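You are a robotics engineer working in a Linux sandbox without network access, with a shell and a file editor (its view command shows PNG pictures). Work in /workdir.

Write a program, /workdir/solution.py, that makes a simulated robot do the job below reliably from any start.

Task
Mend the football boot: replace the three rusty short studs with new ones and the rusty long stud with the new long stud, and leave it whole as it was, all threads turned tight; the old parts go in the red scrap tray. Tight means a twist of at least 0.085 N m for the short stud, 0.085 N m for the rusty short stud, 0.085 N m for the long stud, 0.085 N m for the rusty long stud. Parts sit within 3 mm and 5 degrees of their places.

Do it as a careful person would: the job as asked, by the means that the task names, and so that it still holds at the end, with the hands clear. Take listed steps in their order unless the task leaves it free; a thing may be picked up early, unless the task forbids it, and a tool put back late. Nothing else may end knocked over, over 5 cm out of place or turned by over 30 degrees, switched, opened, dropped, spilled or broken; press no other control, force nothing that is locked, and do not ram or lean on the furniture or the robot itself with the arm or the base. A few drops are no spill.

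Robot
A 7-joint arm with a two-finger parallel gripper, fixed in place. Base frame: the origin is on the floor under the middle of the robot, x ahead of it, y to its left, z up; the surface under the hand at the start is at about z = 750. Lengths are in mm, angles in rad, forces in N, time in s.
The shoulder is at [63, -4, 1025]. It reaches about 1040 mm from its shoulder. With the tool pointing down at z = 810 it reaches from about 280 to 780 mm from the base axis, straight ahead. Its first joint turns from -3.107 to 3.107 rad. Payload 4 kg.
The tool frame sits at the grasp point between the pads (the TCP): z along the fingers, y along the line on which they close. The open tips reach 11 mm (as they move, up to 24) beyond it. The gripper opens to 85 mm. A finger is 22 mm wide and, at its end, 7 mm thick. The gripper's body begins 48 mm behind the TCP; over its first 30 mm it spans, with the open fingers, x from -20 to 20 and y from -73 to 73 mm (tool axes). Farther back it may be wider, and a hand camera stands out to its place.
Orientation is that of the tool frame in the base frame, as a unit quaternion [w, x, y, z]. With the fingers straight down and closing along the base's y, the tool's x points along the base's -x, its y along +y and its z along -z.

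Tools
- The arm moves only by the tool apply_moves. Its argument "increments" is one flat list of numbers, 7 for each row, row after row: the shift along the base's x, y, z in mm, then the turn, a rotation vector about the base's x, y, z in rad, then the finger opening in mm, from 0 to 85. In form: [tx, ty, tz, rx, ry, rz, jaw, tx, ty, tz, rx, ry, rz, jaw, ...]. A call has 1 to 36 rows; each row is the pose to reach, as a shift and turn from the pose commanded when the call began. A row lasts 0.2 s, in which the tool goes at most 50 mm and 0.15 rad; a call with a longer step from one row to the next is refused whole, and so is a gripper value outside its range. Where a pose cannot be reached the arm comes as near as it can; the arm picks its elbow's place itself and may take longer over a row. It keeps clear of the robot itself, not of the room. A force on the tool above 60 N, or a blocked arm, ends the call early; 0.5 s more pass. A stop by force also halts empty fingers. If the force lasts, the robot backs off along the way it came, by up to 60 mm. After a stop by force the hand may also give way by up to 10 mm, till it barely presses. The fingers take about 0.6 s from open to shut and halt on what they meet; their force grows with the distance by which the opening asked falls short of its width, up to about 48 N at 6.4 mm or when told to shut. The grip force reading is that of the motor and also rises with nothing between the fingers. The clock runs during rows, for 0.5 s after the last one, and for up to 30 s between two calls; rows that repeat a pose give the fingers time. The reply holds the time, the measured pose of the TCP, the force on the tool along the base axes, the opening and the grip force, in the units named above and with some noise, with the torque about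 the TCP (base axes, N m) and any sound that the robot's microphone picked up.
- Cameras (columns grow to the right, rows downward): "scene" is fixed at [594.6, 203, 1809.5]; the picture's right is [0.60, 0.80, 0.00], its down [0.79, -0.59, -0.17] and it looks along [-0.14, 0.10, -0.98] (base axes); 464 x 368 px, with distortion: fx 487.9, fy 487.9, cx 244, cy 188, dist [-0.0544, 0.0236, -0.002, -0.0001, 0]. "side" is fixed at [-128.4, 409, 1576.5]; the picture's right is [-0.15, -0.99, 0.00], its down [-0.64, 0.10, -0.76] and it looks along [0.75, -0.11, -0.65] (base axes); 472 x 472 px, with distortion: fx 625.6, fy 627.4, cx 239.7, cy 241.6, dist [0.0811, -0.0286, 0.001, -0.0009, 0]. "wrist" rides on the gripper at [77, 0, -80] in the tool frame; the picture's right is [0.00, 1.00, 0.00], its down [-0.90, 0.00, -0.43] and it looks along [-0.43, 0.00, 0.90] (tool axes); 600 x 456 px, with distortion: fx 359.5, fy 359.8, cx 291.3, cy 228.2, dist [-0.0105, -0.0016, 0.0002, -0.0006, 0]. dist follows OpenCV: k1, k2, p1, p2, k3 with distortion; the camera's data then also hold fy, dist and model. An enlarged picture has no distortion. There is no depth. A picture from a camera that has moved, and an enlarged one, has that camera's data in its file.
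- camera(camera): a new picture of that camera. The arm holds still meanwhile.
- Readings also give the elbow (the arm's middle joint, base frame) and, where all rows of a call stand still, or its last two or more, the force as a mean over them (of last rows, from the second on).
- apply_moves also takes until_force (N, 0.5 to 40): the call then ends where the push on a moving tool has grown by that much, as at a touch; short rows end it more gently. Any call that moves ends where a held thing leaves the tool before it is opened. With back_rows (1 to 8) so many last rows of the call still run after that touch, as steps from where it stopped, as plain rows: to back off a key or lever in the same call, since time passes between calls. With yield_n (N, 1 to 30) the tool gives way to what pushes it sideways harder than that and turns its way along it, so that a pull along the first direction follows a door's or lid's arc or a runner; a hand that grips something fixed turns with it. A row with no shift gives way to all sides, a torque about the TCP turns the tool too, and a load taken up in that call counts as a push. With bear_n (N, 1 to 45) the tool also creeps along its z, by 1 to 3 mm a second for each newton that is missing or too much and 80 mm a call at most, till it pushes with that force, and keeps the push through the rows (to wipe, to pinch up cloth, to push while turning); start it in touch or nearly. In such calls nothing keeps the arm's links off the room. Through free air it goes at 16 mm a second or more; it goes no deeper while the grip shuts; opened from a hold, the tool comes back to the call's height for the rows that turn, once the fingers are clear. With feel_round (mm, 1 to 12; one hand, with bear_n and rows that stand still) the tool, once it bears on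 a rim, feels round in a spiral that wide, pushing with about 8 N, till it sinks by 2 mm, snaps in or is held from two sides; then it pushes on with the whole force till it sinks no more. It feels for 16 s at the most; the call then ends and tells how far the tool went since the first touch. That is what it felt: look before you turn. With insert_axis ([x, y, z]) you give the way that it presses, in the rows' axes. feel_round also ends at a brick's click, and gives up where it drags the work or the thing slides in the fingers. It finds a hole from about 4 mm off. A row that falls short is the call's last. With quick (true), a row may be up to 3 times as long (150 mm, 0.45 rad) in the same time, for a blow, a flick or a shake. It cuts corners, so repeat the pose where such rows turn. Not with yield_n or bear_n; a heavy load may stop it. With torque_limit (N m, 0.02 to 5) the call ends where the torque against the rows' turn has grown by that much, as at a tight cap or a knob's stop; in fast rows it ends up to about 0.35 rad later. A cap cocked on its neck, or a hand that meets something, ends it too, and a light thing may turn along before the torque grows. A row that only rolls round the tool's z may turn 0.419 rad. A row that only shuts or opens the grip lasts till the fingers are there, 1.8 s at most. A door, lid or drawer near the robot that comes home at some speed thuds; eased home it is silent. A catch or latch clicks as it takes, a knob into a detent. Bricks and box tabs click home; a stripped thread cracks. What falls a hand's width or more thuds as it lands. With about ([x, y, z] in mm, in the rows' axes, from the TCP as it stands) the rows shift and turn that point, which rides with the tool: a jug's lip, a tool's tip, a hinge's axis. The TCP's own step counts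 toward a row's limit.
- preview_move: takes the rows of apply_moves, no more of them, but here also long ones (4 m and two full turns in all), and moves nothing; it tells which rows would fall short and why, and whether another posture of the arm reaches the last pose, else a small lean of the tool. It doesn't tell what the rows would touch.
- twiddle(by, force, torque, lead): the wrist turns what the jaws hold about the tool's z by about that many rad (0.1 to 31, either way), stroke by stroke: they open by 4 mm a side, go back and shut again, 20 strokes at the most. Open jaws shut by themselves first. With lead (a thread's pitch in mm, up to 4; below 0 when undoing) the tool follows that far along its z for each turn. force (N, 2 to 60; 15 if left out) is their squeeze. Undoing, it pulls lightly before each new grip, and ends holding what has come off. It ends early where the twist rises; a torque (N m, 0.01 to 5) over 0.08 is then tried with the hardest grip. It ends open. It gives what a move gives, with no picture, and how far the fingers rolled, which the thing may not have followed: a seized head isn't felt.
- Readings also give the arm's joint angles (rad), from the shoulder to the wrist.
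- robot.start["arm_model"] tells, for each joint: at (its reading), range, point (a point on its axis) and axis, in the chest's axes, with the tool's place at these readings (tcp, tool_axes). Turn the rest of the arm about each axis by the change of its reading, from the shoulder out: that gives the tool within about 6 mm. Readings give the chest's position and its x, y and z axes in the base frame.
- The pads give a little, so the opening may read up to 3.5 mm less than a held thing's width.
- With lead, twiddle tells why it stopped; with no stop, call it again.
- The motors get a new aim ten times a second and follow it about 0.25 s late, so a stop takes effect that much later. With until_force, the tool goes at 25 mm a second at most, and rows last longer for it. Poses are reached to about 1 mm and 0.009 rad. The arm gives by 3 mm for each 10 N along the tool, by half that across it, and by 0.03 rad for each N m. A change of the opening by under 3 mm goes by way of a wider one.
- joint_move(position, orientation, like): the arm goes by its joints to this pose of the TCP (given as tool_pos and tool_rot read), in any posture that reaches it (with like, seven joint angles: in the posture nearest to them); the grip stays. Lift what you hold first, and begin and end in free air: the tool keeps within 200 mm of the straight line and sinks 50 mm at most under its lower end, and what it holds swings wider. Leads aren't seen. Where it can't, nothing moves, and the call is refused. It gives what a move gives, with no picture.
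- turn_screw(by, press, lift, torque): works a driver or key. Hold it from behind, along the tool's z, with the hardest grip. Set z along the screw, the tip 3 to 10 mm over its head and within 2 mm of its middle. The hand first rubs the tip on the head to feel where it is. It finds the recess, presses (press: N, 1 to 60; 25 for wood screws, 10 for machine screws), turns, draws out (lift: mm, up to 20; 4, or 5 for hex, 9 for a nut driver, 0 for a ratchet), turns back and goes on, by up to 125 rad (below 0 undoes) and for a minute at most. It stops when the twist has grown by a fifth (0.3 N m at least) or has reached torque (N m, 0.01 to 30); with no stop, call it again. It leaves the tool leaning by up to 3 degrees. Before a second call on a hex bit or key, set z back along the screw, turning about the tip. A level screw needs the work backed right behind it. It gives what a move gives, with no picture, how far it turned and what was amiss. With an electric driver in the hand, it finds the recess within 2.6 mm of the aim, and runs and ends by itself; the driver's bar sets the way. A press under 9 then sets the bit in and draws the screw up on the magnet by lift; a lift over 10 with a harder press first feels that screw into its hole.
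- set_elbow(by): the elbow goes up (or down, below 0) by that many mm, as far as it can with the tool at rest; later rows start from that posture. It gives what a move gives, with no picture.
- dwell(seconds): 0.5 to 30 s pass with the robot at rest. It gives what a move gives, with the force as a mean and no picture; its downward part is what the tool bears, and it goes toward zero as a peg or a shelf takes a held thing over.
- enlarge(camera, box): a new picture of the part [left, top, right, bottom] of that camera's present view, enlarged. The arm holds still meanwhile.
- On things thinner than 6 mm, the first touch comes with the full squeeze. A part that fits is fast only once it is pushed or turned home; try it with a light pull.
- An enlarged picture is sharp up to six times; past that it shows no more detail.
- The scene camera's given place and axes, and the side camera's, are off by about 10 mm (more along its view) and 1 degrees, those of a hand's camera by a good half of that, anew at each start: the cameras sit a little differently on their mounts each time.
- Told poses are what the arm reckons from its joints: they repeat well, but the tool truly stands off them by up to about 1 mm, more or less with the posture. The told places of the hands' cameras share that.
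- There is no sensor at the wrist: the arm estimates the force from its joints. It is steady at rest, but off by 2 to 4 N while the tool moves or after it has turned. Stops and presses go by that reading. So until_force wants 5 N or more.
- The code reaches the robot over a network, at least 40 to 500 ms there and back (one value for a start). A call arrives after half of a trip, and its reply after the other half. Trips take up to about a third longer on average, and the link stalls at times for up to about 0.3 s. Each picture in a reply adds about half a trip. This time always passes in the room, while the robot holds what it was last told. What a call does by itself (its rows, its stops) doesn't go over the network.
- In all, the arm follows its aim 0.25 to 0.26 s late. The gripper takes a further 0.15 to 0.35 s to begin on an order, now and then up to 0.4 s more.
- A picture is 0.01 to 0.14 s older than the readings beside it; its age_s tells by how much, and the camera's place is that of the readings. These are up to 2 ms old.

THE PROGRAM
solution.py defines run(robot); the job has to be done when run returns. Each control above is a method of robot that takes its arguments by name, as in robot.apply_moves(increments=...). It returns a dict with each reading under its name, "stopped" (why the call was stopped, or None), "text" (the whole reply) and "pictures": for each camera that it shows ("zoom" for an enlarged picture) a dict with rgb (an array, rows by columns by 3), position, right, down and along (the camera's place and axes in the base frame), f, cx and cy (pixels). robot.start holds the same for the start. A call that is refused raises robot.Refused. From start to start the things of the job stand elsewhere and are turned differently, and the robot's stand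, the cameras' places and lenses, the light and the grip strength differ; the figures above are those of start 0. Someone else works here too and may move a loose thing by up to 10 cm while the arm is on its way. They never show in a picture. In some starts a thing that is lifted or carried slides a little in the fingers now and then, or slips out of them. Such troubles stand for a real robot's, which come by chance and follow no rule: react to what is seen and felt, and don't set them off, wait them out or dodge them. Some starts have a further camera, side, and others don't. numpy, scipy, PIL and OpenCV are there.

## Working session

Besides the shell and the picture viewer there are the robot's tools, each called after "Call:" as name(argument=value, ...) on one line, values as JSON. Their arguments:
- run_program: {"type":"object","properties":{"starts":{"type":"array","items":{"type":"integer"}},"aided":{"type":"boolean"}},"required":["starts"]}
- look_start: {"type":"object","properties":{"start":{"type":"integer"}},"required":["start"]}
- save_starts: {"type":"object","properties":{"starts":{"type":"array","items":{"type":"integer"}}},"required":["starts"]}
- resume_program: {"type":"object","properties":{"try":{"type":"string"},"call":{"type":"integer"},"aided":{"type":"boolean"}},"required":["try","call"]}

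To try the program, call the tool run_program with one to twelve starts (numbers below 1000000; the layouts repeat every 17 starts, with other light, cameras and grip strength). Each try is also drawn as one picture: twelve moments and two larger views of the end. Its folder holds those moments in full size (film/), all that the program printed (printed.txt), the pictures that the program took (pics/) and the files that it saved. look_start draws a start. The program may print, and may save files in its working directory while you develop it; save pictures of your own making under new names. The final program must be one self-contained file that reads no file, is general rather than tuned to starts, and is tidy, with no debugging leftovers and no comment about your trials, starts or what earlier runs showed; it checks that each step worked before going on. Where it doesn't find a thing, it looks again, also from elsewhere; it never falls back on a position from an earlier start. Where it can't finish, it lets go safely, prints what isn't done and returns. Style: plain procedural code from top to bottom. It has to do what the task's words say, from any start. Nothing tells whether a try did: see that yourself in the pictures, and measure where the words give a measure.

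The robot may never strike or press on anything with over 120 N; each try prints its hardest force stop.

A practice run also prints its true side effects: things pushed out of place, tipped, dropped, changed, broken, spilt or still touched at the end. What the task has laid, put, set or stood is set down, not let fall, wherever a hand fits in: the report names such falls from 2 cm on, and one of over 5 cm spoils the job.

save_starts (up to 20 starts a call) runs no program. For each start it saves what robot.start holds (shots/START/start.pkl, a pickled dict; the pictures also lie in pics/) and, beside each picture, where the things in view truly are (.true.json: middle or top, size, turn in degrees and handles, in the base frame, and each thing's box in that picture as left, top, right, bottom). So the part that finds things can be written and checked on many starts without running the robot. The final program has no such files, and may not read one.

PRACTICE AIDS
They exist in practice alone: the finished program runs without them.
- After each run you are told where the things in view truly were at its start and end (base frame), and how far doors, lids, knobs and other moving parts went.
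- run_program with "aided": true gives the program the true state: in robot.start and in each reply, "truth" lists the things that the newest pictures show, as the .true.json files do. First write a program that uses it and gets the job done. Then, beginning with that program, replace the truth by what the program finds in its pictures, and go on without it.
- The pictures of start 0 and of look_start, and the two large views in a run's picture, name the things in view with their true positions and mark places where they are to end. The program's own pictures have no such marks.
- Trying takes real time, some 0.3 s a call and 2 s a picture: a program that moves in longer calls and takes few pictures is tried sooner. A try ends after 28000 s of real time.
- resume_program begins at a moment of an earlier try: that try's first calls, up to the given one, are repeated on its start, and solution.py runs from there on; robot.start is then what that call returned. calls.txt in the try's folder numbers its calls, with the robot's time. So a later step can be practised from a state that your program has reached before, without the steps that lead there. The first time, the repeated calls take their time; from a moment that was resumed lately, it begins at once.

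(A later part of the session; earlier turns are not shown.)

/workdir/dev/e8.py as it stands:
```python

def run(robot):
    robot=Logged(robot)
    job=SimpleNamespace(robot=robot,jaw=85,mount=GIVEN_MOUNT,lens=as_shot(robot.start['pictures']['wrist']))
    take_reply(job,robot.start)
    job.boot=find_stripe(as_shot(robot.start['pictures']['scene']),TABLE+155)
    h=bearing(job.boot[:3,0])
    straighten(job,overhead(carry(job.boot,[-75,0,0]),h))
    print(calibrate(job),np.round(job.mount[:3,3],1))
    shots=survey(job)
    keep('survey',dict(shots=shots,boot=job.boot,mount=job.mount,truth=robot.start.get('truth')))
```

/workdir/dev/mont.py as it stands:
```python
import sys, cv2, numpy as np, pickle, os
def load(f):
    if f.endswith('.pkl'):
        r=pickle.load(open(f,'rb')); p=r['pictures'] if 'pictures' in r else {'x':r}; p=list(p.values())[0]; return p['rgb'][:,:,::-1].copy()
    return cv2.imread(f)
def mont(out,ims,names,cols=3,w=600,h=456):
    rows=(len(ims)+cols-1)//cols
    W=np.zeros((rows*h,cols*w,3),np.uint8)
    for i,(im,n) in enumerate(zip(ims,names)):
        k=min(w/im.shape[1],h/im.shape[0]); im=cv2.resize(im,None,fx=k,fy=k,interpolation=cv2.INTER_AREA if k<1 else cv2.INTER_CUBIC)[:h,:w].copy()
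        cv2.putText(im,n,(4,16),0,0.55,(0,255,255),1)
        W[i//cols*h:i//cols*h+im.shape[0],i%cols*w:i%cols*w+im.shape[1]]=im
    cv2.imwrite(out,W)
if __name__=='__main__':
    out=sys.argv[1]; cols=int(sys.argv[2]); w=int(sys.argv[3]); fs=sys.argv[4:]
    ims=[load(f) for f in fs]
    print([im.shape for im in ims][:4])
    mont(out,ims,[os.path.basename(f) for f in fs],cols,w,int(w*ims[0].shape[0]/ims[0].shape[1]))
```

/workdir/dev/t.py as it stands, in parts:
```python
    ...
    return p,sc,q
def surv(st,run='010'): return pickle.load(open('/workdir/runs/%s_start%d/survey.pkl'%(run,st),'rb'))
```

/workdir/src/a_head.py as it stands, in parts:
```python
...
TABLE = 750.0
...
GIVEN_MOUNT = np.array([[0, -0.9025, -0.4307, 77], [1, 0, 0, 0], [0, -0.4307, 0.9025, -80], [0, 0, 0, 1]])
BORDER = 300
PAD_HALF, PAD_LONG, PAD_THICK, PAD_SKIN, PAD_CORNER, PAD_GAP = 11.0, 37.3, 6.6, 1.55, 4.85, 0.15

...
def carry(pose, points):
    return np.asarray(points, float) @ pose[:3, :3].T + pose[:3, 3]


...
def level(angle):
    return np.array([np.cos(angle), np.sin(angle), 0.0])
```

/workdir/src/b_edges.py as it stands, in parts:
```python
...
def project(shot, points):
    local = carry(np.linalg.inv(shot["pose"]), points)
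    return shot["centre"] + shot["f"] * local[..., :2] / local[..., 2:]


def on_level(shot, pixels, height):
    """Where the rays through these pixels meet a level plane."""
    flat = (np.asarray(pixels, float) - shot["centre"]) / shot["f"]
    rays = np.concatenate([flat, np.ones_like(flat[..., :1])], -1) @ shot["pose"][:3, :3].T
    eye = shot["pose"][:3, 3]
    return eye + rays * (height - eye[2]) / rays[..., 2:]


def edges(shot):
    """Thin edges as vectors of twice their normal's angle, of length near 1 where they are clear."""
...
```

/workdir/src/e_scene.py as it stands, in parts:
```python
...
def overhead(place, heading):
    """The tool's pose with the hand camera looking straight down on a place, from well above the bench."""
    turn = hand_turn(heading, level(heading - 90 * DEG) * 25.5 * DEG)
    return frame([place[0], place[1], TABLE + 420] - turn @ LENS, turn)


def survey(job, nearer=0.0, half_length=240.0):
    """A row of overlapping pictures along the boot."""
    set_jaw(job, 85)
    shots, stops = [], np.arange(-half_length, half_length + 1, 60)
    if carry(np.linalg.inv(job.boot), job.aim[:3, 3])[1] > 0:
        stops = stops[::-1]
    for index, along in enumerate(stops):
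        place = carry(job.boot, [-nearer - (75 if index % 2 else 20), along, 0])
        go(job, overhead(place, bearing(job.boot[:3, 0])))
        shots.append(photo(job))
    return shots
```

View /workdir/my/m.png

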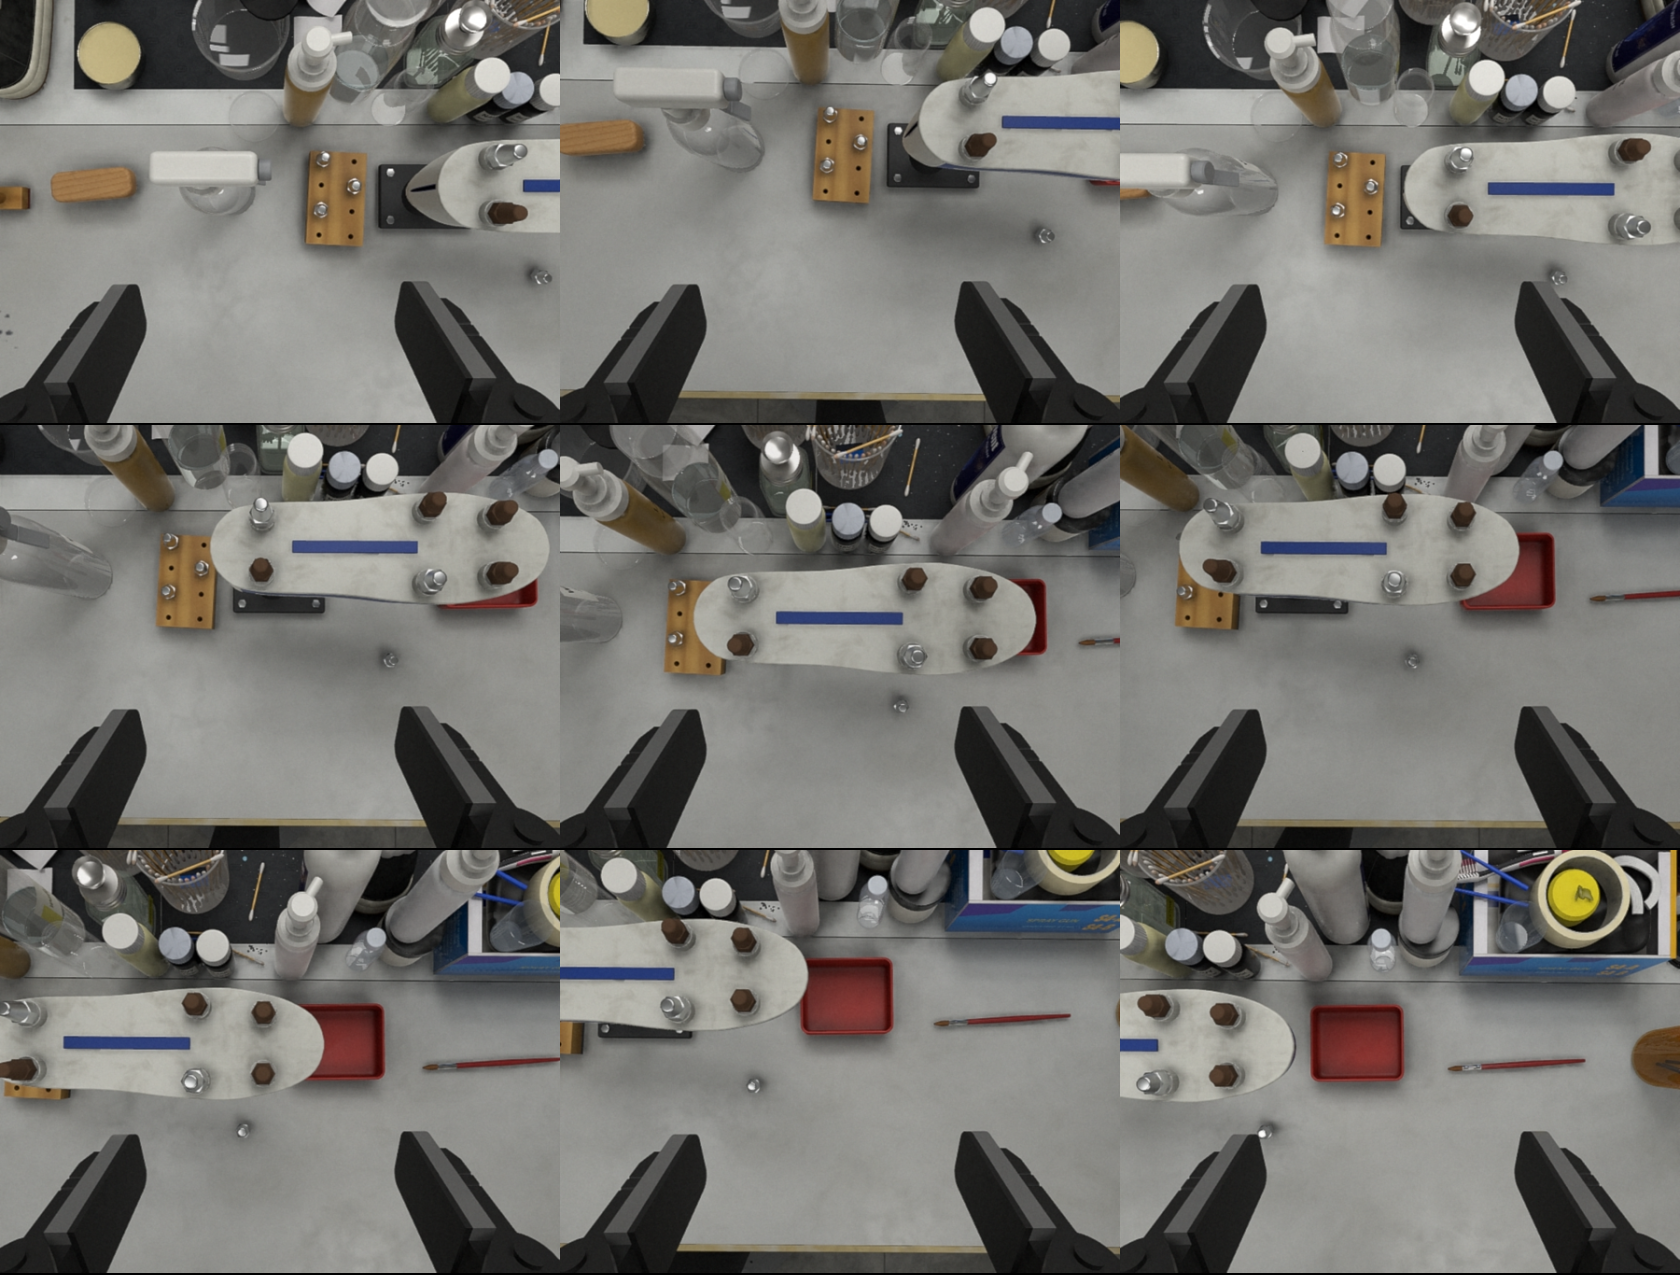

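```bash
cd /workdir && cat >> src/e_scene.py <<'E'

def beyond_fingers(shots):
    """The pixels that the fingers do not cover in a row of pictures."""
    dark = np.max([shot["rgb"].max(2) for shot in shots], axis=0) < 0.75 * np.median(shots[0]["rgb"])
    return cv2.dilate(dark.astype(np.uint8), np.ones((9, 9))) == 0


def level_map(shot, height):
    """The homography from x, y on a level plane to a picture's pixels."""
    inverse = np.linalg.inv(shot["pose"])[:3]
    lens = np.array([[shot["f"], 0, shot["centre"][0]], [0, shot["f"], shot["centre"][1]], [0, 0, 1]])
    return lens @ np.c_[inverse[:, :2], inverse[:, 2] * height + inverse[:, 3]]


def point_cloud(shots):
    """Points on the edges of whatever stands on the bench, by matching neighbouring pictures level by level."""
    free, looks = beyond_fingers(shots), []
    for shot in shots:
        light = cv2.GaussianBlur(np.log(shot["rgb"].astype(np.float32) + 30), (0, 0), 0.8)
        slope = np.dstack([cv2.Sobel(light.mean(2), -1, *order, scale=1 / 8) for order in ((1, 0), (0, 1))])
        slope /= np.linalg.norm(slope, axis=2, keepdims=True) + 0.02
        looks.append(slope * free[..., None])
    heights = TABLE + 420 - 1 / np.linspace(1 / 430, 1 / 150, 150)
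    clouds = []
    for index, shot in enumerate(shots):
        others = sorted(range(len(shots)), key=lambda other: abs(other - index))[1:5]
        mine = looks[index]
        power = cv2.blur((mine ** 2).sum(2), (5, 5))
        rows, columns = np.nonzero((np.linalg.norm(mine, axis=2) > 0.35) & (power > 0.1))
        fits = np.zeros((len(others), len(heights), len(rows)), np.float32)
        for k, other in enumerate(others):
            for j, height in enumerate(heights):
                warp = level_map(shot, height) @ np.linalg.inv(level_map(shots[other], height))
                gap = cv2.warpPerspective(looks[other], warp, power.shape[::-1]) - mine
                gap = cv2.blur(gap[..., 0] ** 2 + gap[..., 1] ** 2, (5, 5))
                fits[k, j] = np.maximum(1 - gap[rows, columns] / power[rows, columns], 0)
        fits = np.sort(fits, axis=0)[1:].mean(0)
        best = fits.argmax(0)
        rival = np.where(abs(np.arange(len(heights))[:, None] - best) > 6, fits, 0).max(0)
        sure = (fits.max(0) > 0.45) & (fits.max(0) > rival + 0.12)
        clouds.append(on_level(shot, np.c_[columns, rows][sure], heights[best[sure], None]))
    trees = [cKDTree(cloud) for cloud in clouds]
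    cloud = np.concatenate(clouds)
    return cloud[sum(tree.query(cloud, distance_upper_bound=3)[0] < 3 for tree in trees) >= 2]

E
cat >> dev/t.py <<'E'
def topview(cloud,boot,k=1.1):
    im=np.zeros((int(480*k),int(800*k),3),np.uint8)
    q=carry(np.linalg.inv(boot),cloud); o=np.argsort(cloud[:,2]); q=q[o]; z=cloud[o,2]
    col=cv2.applyColorMap(np.clip((z-740)/240*255,0,255).astype(np.uint8)[:,None],cv2.COLORMAP_TURBO)[:,0]
    u=((400-q[:,1])*k).astype(int); v=((220-q[:,0])*k).astype(int); ok=(u>0)&(v>0)&(u<im.shape[1]-1)&(v<im.shape[0]-1)
    for du in (0,1):
        for dv in (0,1): im[v[ok]+dv,u[ok]+du]=col[ok]
    return im
E
cat > dev/t8.py <<'E'
exec(open('/workdir/dev/t.py').read())
import time
ims=[]
for st in (8,0,5,4):
    S=surv(st); t=time.time(); c=point_cloud(S['shots']); print(st,len(c),time.time()-t); np.save('my/cloud%d.npy'%st,c)
    ims.append(topview(c,S['boot']))
mont('my/m.png',ims,['']*9,2,880,528)
E
python3 dev/t8.py
```

```text
8 306333 33.02996230125427
0 331203 34.67783761024475
5 337388 31.404891967773438
4 348153 38.05999732017517
```

View /workdir/my/m.png

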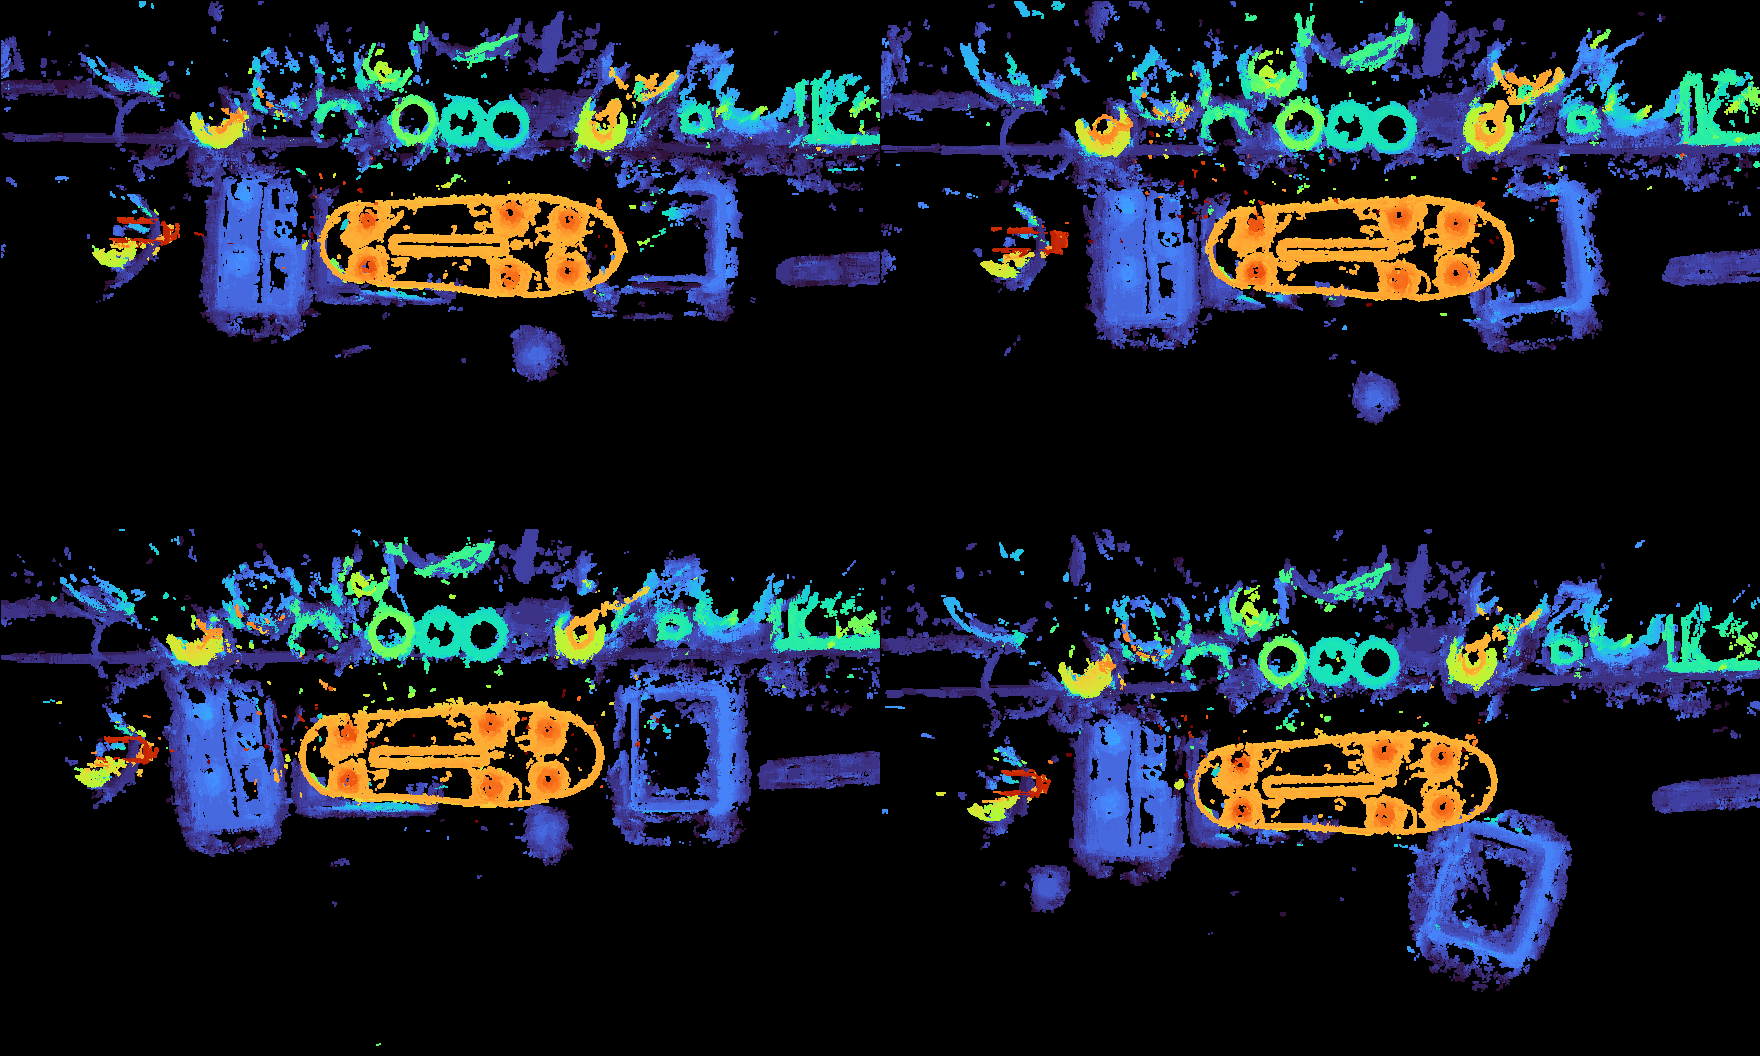

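```bash
cd /workdir && python3 - <<'E'
s=open('src/e_scene.py').read()
a=s.index('def level_map')
s=s[:a]+'''def sample(image, pixels):
    pixels = np.asarray(pixels, np.float32)
    return cv2.remap(image, pixels[..., 0], pixels[..., 1], cv2.INTER_LINEAR)


def point_cloud(shots):
    """Points on the edges of whatever stands on the bench, by matching neighbouring pictures level by level."""
    free, looks = beyond_fingers(shots), []
    for shot in shots:
        light, slopes = np.log(shot["rgb"].astype(np.float32) + 30).mean(2), []
        for blur in (0.9, 2.2):
            soft = cv2.GaussianBlur(light, (0, 0), blur)
            slope = np.dstack([cv2.Sobel(soft, -1, *order, scale=blur / 8) for order in ((1, 0), (0, 1))])
            slopes.append(slope / (np.linalg.norm(slope, axis=2, keepdims=True) + 0.02))
        looks.append(np.dstack(slopes) * free[..., None])
    heights = TABLE + SURVEY - 1 / np.linspace(1 / (SURVEY + 10), 1 / (SURVEY - 260), 160)
    clouds = []
    for index, shot in enumerate(shots):
        pixels = np.argwhere((np.linalg.norm(edges(shot), axis=2) > 0.5) & free)[::2, ::-1][:30000]
        mine = looks[index][pixels[:, 1], pixels[:, 0]]
        points = on_level(shot, pixels, heights[:, None, None]).astype(np.float32)
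        fits = []
        for other in sorted(range(len(shots)), key=lambda other: abs(other - index))[1:5]:
            gap = sample(looks[other], project(shots[other], points)) - mine
            fits.append(np.maximum(1 - np.einsum("hpc,hpc->hp", gap, gap) / (mine ** 2).sum(1), 0))
        fits = (sum(fits) - np.min(fits, axis=0)) / 3
        fits = fits[:, cKDTree(pixels).query(pixels, 6)[1]].mean(2)
        best = fits.argmax(0)
        rival = np.where(abs(np.arange(len(heights))[:, None] - best) > 6, fits, 0).max(0)
        sure = (fits.max(0) > 0.5) & (fits.max(0) > rival + 0.1)
        clouds.append(points[best, np.arange(len(best))][sure])
    cloud = np.concatenate(clouds)
    cloud = cloud[sum(cKDTree(part).query(cloud, distance_upper_bound=3)[0] < 3 for part in clouds) >= 3]
    return cloud[cKDTree(cloud).query(cloud, [14])[0][:, 0] < 5]

'''
open('src/e_scene.py','w').write(s)
s=open('src/b_edges.py').read()
s=s.replace('''    local = carry(np.linalg.inv(shot["pose"]), points)
    return shot["centre"] + shot["f"] * local[..., :2] / local[..., 2:]''','''    local = (points - shot["pose"][:3, 3]) @ shot["pose"][:3, :3]
    return shot["centre"] + shot["f"] * local[..., :2] / local[..., 2:]''')
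open('src/b_edges.py','w').write(s)
s=open('src/a_head.py').read()
s=s.replace('BORDER = 300','BORDER = 300\nSURVEY = 420.0')
open('src/a_head.py','w').write(s)
E
python3 dev/t8.py
```

```text
8 10012 2.8290512561798096
0 8751 2.698176622390747
5 9034 2.703141689300537
4 11432 2.937105655670166
```

View /workdir/my/m.png

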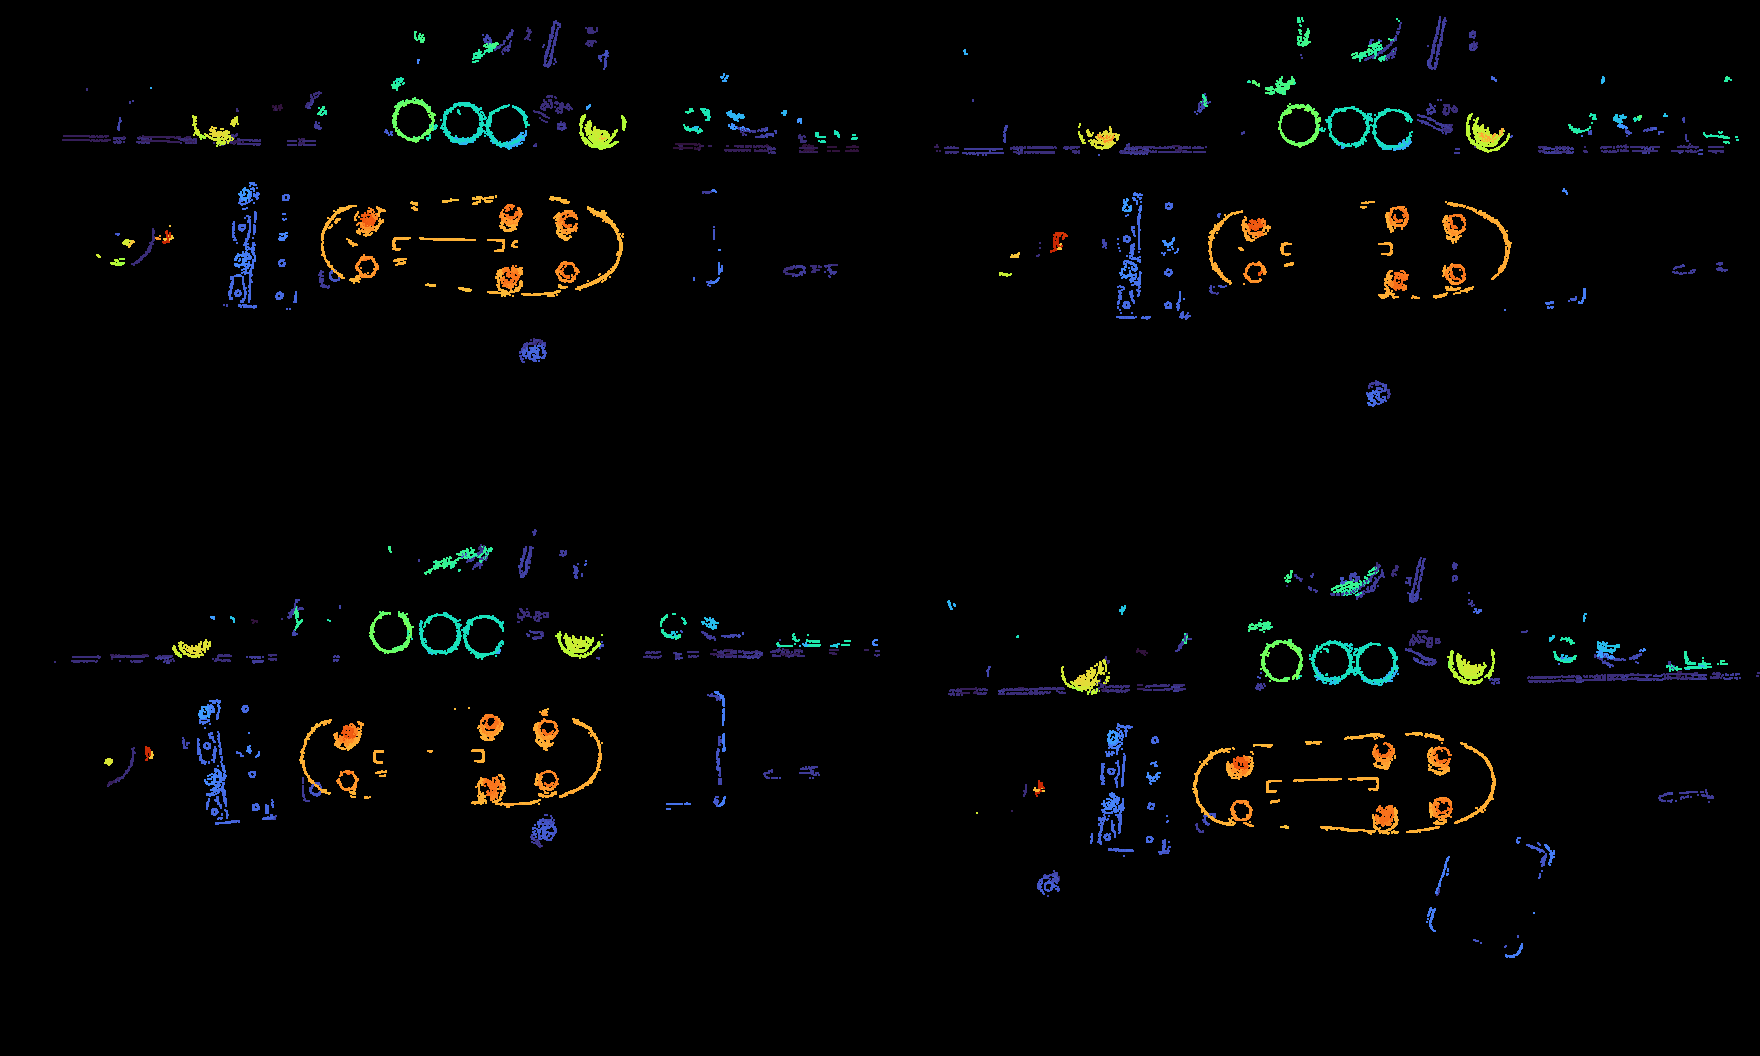

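```bash
cd /workdir && python3 - <<'E'
s=open('src/e_scene.py').read()
s=s.replace('def survey(job, nearer=0.0, half_length=240.0):','def survey(job, nearer=0.0, half_length=300.0):')
s=s.replace('half_length + 1, 60)','half_length + 1, 30)').replace('[-nearer - (75 if index % 2 else 20), along, 0]','[-nearer - 70 + 45 * (index % 3), along, 0]').replace('TABLE + 420]','TABLE + SURVEY]')
open('src/e_scene.py','w').write(s)
E
cat src/[a-y]_*.py dev/log.py dev/e8.py > solution.py && python3 -c "import solution"
```

```text
(no output)
```

Call:
run_program(starts=[3,5,8,11], aided=true)

```text
start 3: the program ran to its end; ended at 52 s after 53 calls; force stops 0; side effects: none; picture: runs/011_start3/film.png
truly, at the start (base frame, mm): short stud middle [582.0, 216.0, 761.0], turned -149.0 degrees; short stud middle [424.0, 444.0, 775.0], turned -50.0 degrees; short stud middle [590.0, 257.0, 918.0], turned 45.0 degrees; short stud middle [471.0, 434.0, 775.0], turned -50.0 degrees; long stud middle [470.0, 482.0, 778.0], turned -50.0 degrees; long stud middle [534.0, 384.0, 922.0], turned 45.0 degrees; rusty short stud middle [631.0, 224.0, 918.0], turned 45.0 degrees; rusty short stud middle [664.0, 257.0, 918.0], turned 45.0 degrees; rusty short stud middle [631.0, 298.0, 918.0], turned 45.0 degrees; rusty long stud middle [504.0, 354.0, 922.0], turned 45.0 degrees; scrap tray top [733.0, 161.0, 754.0], turned -45.0 degrees
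truly, at the end (base frame, mm): short stud middle [582.0, 216.0, 761.0], turned -149.0 degrees; short stud middle [424.0, 444.0, 775.0], turned -50.0 degrees; short stud middle [590.0, 257.0, 918.0], turned 45.0 degrees; short stud middle [471.0, 434.0, 775.0], turned -50.0 degrees; long stud middle [470.0, 482.0, 778.0], turned -50.0 degrees; long stud middle [534.0, 384.0, 922.0], turned 45.0 degrees; rusty short stud middle [631.0, 224.0, 918.0], turned 45.0 degrees; rusty short stud middle [664.0, 257.0, 918.0], turned 45.0 degrees; rusty short stud middle [631.0, 298.0, 918.0], turned 45.0 degrees; rusty long stud middle [504.0, 354.0, 922.0], turned 45.0 degrees; scrap tray top [733.0, 161.0, 754.0], turned -45.0 degrees; white foam cleaner bottle pump middle [860.0, 229.0, 947.0], slid to -0.0 (shut 0.0, open 11.0); white foam cleaner bottle middle [858.0, 229.0, 864.0], turned 145.0 degrees; lid middle [812.0, 313.0, 921.0], turned 123.0 degrees; conditioner bottle pump middle [749.0, 298.0, 897.0], slid to -0.0 (shut 0.0, open 11.0); small mixing cup middle [907.0, 149.0, 842.0], turned 135.0 degrees
truly, parts that move: water mister trigger turns from 0 (shut) to 22 (open) degrees: -0 at the start, -0 to -0 on the way, -0 at the end; conditioner bottle pump slides from 0 (shut) to 11 (open) mm: -0 at the start, -0 to -0 on the way, -0 at the end; amber soap bottle pump slides from 0 (shut) to 11 (open) mm: -0 at the start, -0 to -0 on the way, -0 at the end; acetone dish pump slides from 0 (shut) to 6 (open) mm: -0 at the start, -0 to -0 on the way, -0 at the end; white foam cleaner bottle pump slides from 0 (shut) to 11 (open) mm: -0 at the start, -0 to -0 on the way, -0 at the end
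True [ 83.3   0.3 -84.4]

start 5: the program ran to its end; ended at 59 s after 53 calls; force stops 0; side effects: none; picture: runs/011_start5/film.png
truly, at the start (base frame, mm): short stud middle [560.0, -185.0, 761.0], turned 59.0 degrees; short stud middle [609.0, 119.0, 775.0], turned -84.0 degrees; short stud middle [599.0, -136.0, 918.0], turned 0.0 degrees; short stud middle [642.0, 84.0, 775.0], turned -84.0 degrees; long stud middle [668.0, 125.0, 778.0], turned -84.0 degrees; long stud middle [649.0, -6.0, 922.0], turned 0.0 degrees; rusty short stud middle [605.0, -188.0, 918.0], turned 0.0 degrees; rusty short stud middle [651.0, -188.0, 918.0], turned 0.0 degrees; rusty short stud middle [657.0, -136.0, 918.0], turned 0.0 degrees; rusty long stud middle [606.0, -6.0, 922.0], turned 0.0 degrees; scrap tray top [632.0, -305.0, 754.0], turned -90.0 degrees; water mister trigger middle [635.0, 183.0, 915.0], turned to -0.0 degrees (shut 0.0, open 22.0); white water mister middle [635.0, 209.0, 854.0], turned 90.0 degrees
truly, at the end (base frame, mm): short stud middle [560.0, -185.0, 761.0], turned 59.0 degrees; short stud middle [609.0, 119.0, 775.0], turned -84.0 degrees; short stud middle [599.0, -136.0, 918.0], turned 0.0 degrees; short stud middle [642.0, 84.0, 775.0], turned -84.0 degrees; long stud middle [668.0, 125.0, 778.0], turned -84.0 degrees; long stud middle [649.0, -6.0, 922.0], turned 0.0 degrees; rusty short stud middle [605.0, -188.0, 918.0], turned 0.0 degrees; rusty short stud middle [651.0, -188.0, 918.0], turned 0.0 degrees; rusty short stud middle [657.0, -136.0, 918.0], turned 0.0 degrees; rusty long stud middle [606.0, -6.0, 922.0], turned 0.0 degrees; scrap tray top [632.0, -305.0, 754.0], turned -90.0 degrees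; water mister trigger middle [635.0, 183.0, 915.0], turned to -0.0 degrees (shut 0.0, open 22.0); amber soap bottle pump middle [738.0, 130.0, 907.0], slid to -0.0 (shut 0.0, open 11.0); white water mister middle [635.0, 209.0, 854.0], turned 90.0 degrees; lid middle [773.0, 71.0, 901.0], turned 15.0 degrees; amber soap bottle middle [738.0, 132.0, 818.0], turned 60.0 degrees
truly, parts that move: water mister trigger turns from 0 (shut) to 22 (open) degrees: -0 at the start, -0 to -0 on the way, -0 at the end; conditioner bottle pump slides from 0 (shut) to 11 (open) mm: -0 at the start, -0 to -0 on the way, -0 at the end; white foam cleaner bottle pump slides from 0 (shut) to 11 (open) mm: -0 at the start, -0 to -0 on the way, -0 at the end; amber soap bottle pump slides from 0 (shut) to 11 (open) mm: -0 at the start, -0 to -0 on the way, -0 at the end; acetone dish pump slides from 0 (shut) to 6 (open) mm: -0 at the start, -0 to -0 on the way, -0 at the end
True [ 78.7  -3.9 -74.7]

start 8: the program ran to its end; ended at 45 s after 53 calls; force stops 0; side effects: none; picture: runs/011_start8/film.png
truly, at the start (base frame, mm): short stud middle [480.0, -210.0, 761.0], turned -65.0 degrees; short stud middle [561.0, 60.0, 775.0], turned -93.0 degrees; short stud middle [549.0, -186.0, 918.0], turned 0.0 degrees; short stud middle [589.0, 21.0, 775.0], turned -93.0 degrees; long stud middle [621.0, 57.0, 778.0], turned -93.0 degrees; long stud middle [600.0, -56.0, 922.0], turned 0.0 degrees; rusty short stud middle [555.0, -238.0, 918.0], turned 0.0 degrees; rusty short stud middle [601.0, -238.0, 918.0], turned 0.0 degrees; rusty short stud middle [607.0, -186.0, 918.0], turned 0.0 degrees; rusty long stud middle [557.0, -56.0, 922.0], turned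 0.0 degrees; scrap tray top [589.0, -323.0, 754.0], turned -179.0 degrees; water mister trigger middle [585.0, 133.0, 915.0], turned to -0.0 degrees (shut 0.0, open 22.0); white water mister middle [585.0, 159.0, 854.0], turned 90.0 degrees; amber soap bottle pump middle [688.0, 80.0, 907.0], slid to -0.0 (shut 0.0, open 11.0); lid middle [723.0, 21.0, 901.0], turned 15.0 degrees; stud rack middle [575.0, 40.0, 760.0], turned -93.0 degrees
truly, at the end (base frame, mm): short stud middle [480.0, -210.0, 761.0], turned -65.0 degrees; short stud middle [561.0, 60.0, 775.0], turned -93.0 degrees; short stud middle [549.0, -186.0, 918.0], turned 0.0 degrees; short stud middle [589.0, 21.0, 775.0], turned -93.0 degrees; long stud middle [621.0, 57.0, 778.0], turned -93.0 degrees; long stud middle [600.0, -56.0, 922.0], turned 0.0 degrees; rusty short stud middle [555.0, -238.0, 918.0], turned 0.0 degrees; rusty short stud middle [601.0, -238.0, 918.0], turned 0.0 degrees; rusty short stud middle [607.0, -186.0, 918.0], turned 0.0 degrees; rusty long stud middle [557.0, -56.0, 922.0], turned 0.0 degrees; scrap tray top [589.0, -323.0, 754.0], turned -179.0 degrees; water mister trigger middle [585.0, 133.0, 915.0], turned to -0.0 degrees (shut 0.0, open 22.0); amber soap bottle pump middle [688.0, 80.0, 907.0], slid to -0.0 (shut 0.0, open 11.0); white water mister middle [585.0, 159.0, 854.0], turned 90.0 degrees; lid middle [723.0, 21.0, 901.0], turned 15.0 degrees; amber soap bottle middle [688.0, 82.0, 818.0], turned 60.0 degrees
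truly, parts that move: water mister trigger turns from 0 (shut) to 22 (open) degrees: -0 at the start, -0 to -0 on the way, -0 at the end; amber soap bottle pump slides from 0 (shut) to 11 (open) mm: -0 at the start, -0 to -0 on the way, -0 at the end; conditioner bottle pump slides from 0 (shut) to 11 (open) mm: -0 at the start, -0 to -0 on the way, -0 at the end; white foam cleaner bottle pump slides from 0 (shut) to 11 (open) mm: -0 at the start, -0 to -0 on the way, -0 at the end; acetone dish pump slides from 0 (shut) to 6 (open) mm: -0 at the start, -0 to -0 on the way, -0 at the end
True [ 74.4   0.7 -75.1]

start 11: the program ran to its end; ended at 48 s after 53 calls; force stops 0; side effects: none; picture: runs/011_start11/film.png
truly, at the start (base frame, mm): short stud middle [596.0, 134.0, 759.0], turned -110.0 degrees; short stud middle [658.0, 221.0, 775.0], turned -90.0 degrees; short stud middle [649.0, -36.0, 918.0], turned 0.0 degrees; short stud middle [688.0, 183.0, 775.0], turned -90.0 degrees; long stud middle [718.0, 221.0, 778.0], turned -90.0 degrees; long stud middle [699.0, 94.0, 922.0], turned 0.0 degrees; rusty short stud middle [655.0, -88.0, 918.0], turned 0.0 degrees; rusty short stud middle [701.0, -88.0, 918.0], turned 0.0 degrees; rusty short stud middle [707.0, -36.0, 918.0], turned 0.0 degrees; rusty long stud middle [656.0, 94.0, 922.0], turned 0.0 degrees; scrap tray top [682.0, -205.0, 754.0], turned -90.0 degrees
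truly, at the end (base frame, mm): short stud middle [596.0, 134.0, 759.0], turned -110.0 degrees; short stud middle [658.0, 221.0, 775.0], turned -90.0 degrees; short stud middle [649.0, -36.0, 918.0], turned 0.0 degrees; short stud middle [688.0, 183.0, 775.0], turned -90.0 degrees; long stud middle [718.0, 221.0, 778.0], turned -90.0 degrees; long stud middle [699.0, 94.0, 922.0], turned 0.0 degrees; rusty short stud middle [655.0, -88.0, 918.0], turned 0.0 degrees; rusty short stud middle [701.0, -88.0, 918.0], turned 0.0 degrees; rusty short stud middle [707.0, -36.0, 918.0], turned 0.0 degrees; rusty long stud middle [656.0, 94.0, 922.0], turned 0.0 degrees; scrap tray top [682.0, -205.0, 754.0], turned -90.0 degrees; water mister trigger middle [685.0, 283.0, 915.0], turned to -0.0 degrees (shut 0.0, open 22.0); amber soap bottle pump middle [788.0, 230.0, 907.0], slid to -0.0 (shut 0.0, open 11.0); white water mister middle [685.0, 309.0, 854.0], turned 90.0 degrees; lid middle [823.0, 171.0, 901.0], turned 15.0 degrees; amber soap bottle middle [788.0, 232.0, 818.0], turned 60.0 degrees
truly, parts that move: conditioner bottle pump slides from 0 (shut) to 11 (open) mm: -0 at the start, -0 to -0 on the way, -0 at the end; water mister trigger turns from 0 (shut) to 22 (open) degrees: -0 at the start, -0 to -0 on the way, -0 at the end; white foam cleaner bottle pump slides from 0 (shut) to 11 (open) mm: -0 at the start, -0 to -0 on the way, -0 at the end; amber soap bottle pump slides from 0 (shut) to 11 (open) mm: -0 at the start, -0 to -0 on the way, -0 at the end; acetone dish pump slides from 0 (shut) to 6 (open) mm: -0 at the start, -0 to -0 on the way, -0 at the end
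True [ 79.6  -3.  -86.3]
```

```bash
cd /workdir && python3 - <<'E'
s=open('src/e_scene.py').read()
s=s.replace('''key=lambda other: abs(other - index))[1:5]:''','''key=lambda other: abs(other - index))[1:7]:''')
s=s.replace("fits = (sum(fits) - np.min(fits, axis=0)) / 3","fits = np.sort(fits, axis=0)[2:].mean(0)")
open('src/e_scene.py','w').write(s)
E
sed -i "s/def surv(st,run='010')/def surv(st,run='011')/" dev/t.py; sed -i 's/(8,0,5,4)/(8,3,5,11)/' dev/t8.py; python3 dev/t8.py
```

```text
8 51128 10.638375520706177
3 47459 10.508225440979004
5 40556 9.621845722198486
11 51416 10.404030084609985
```

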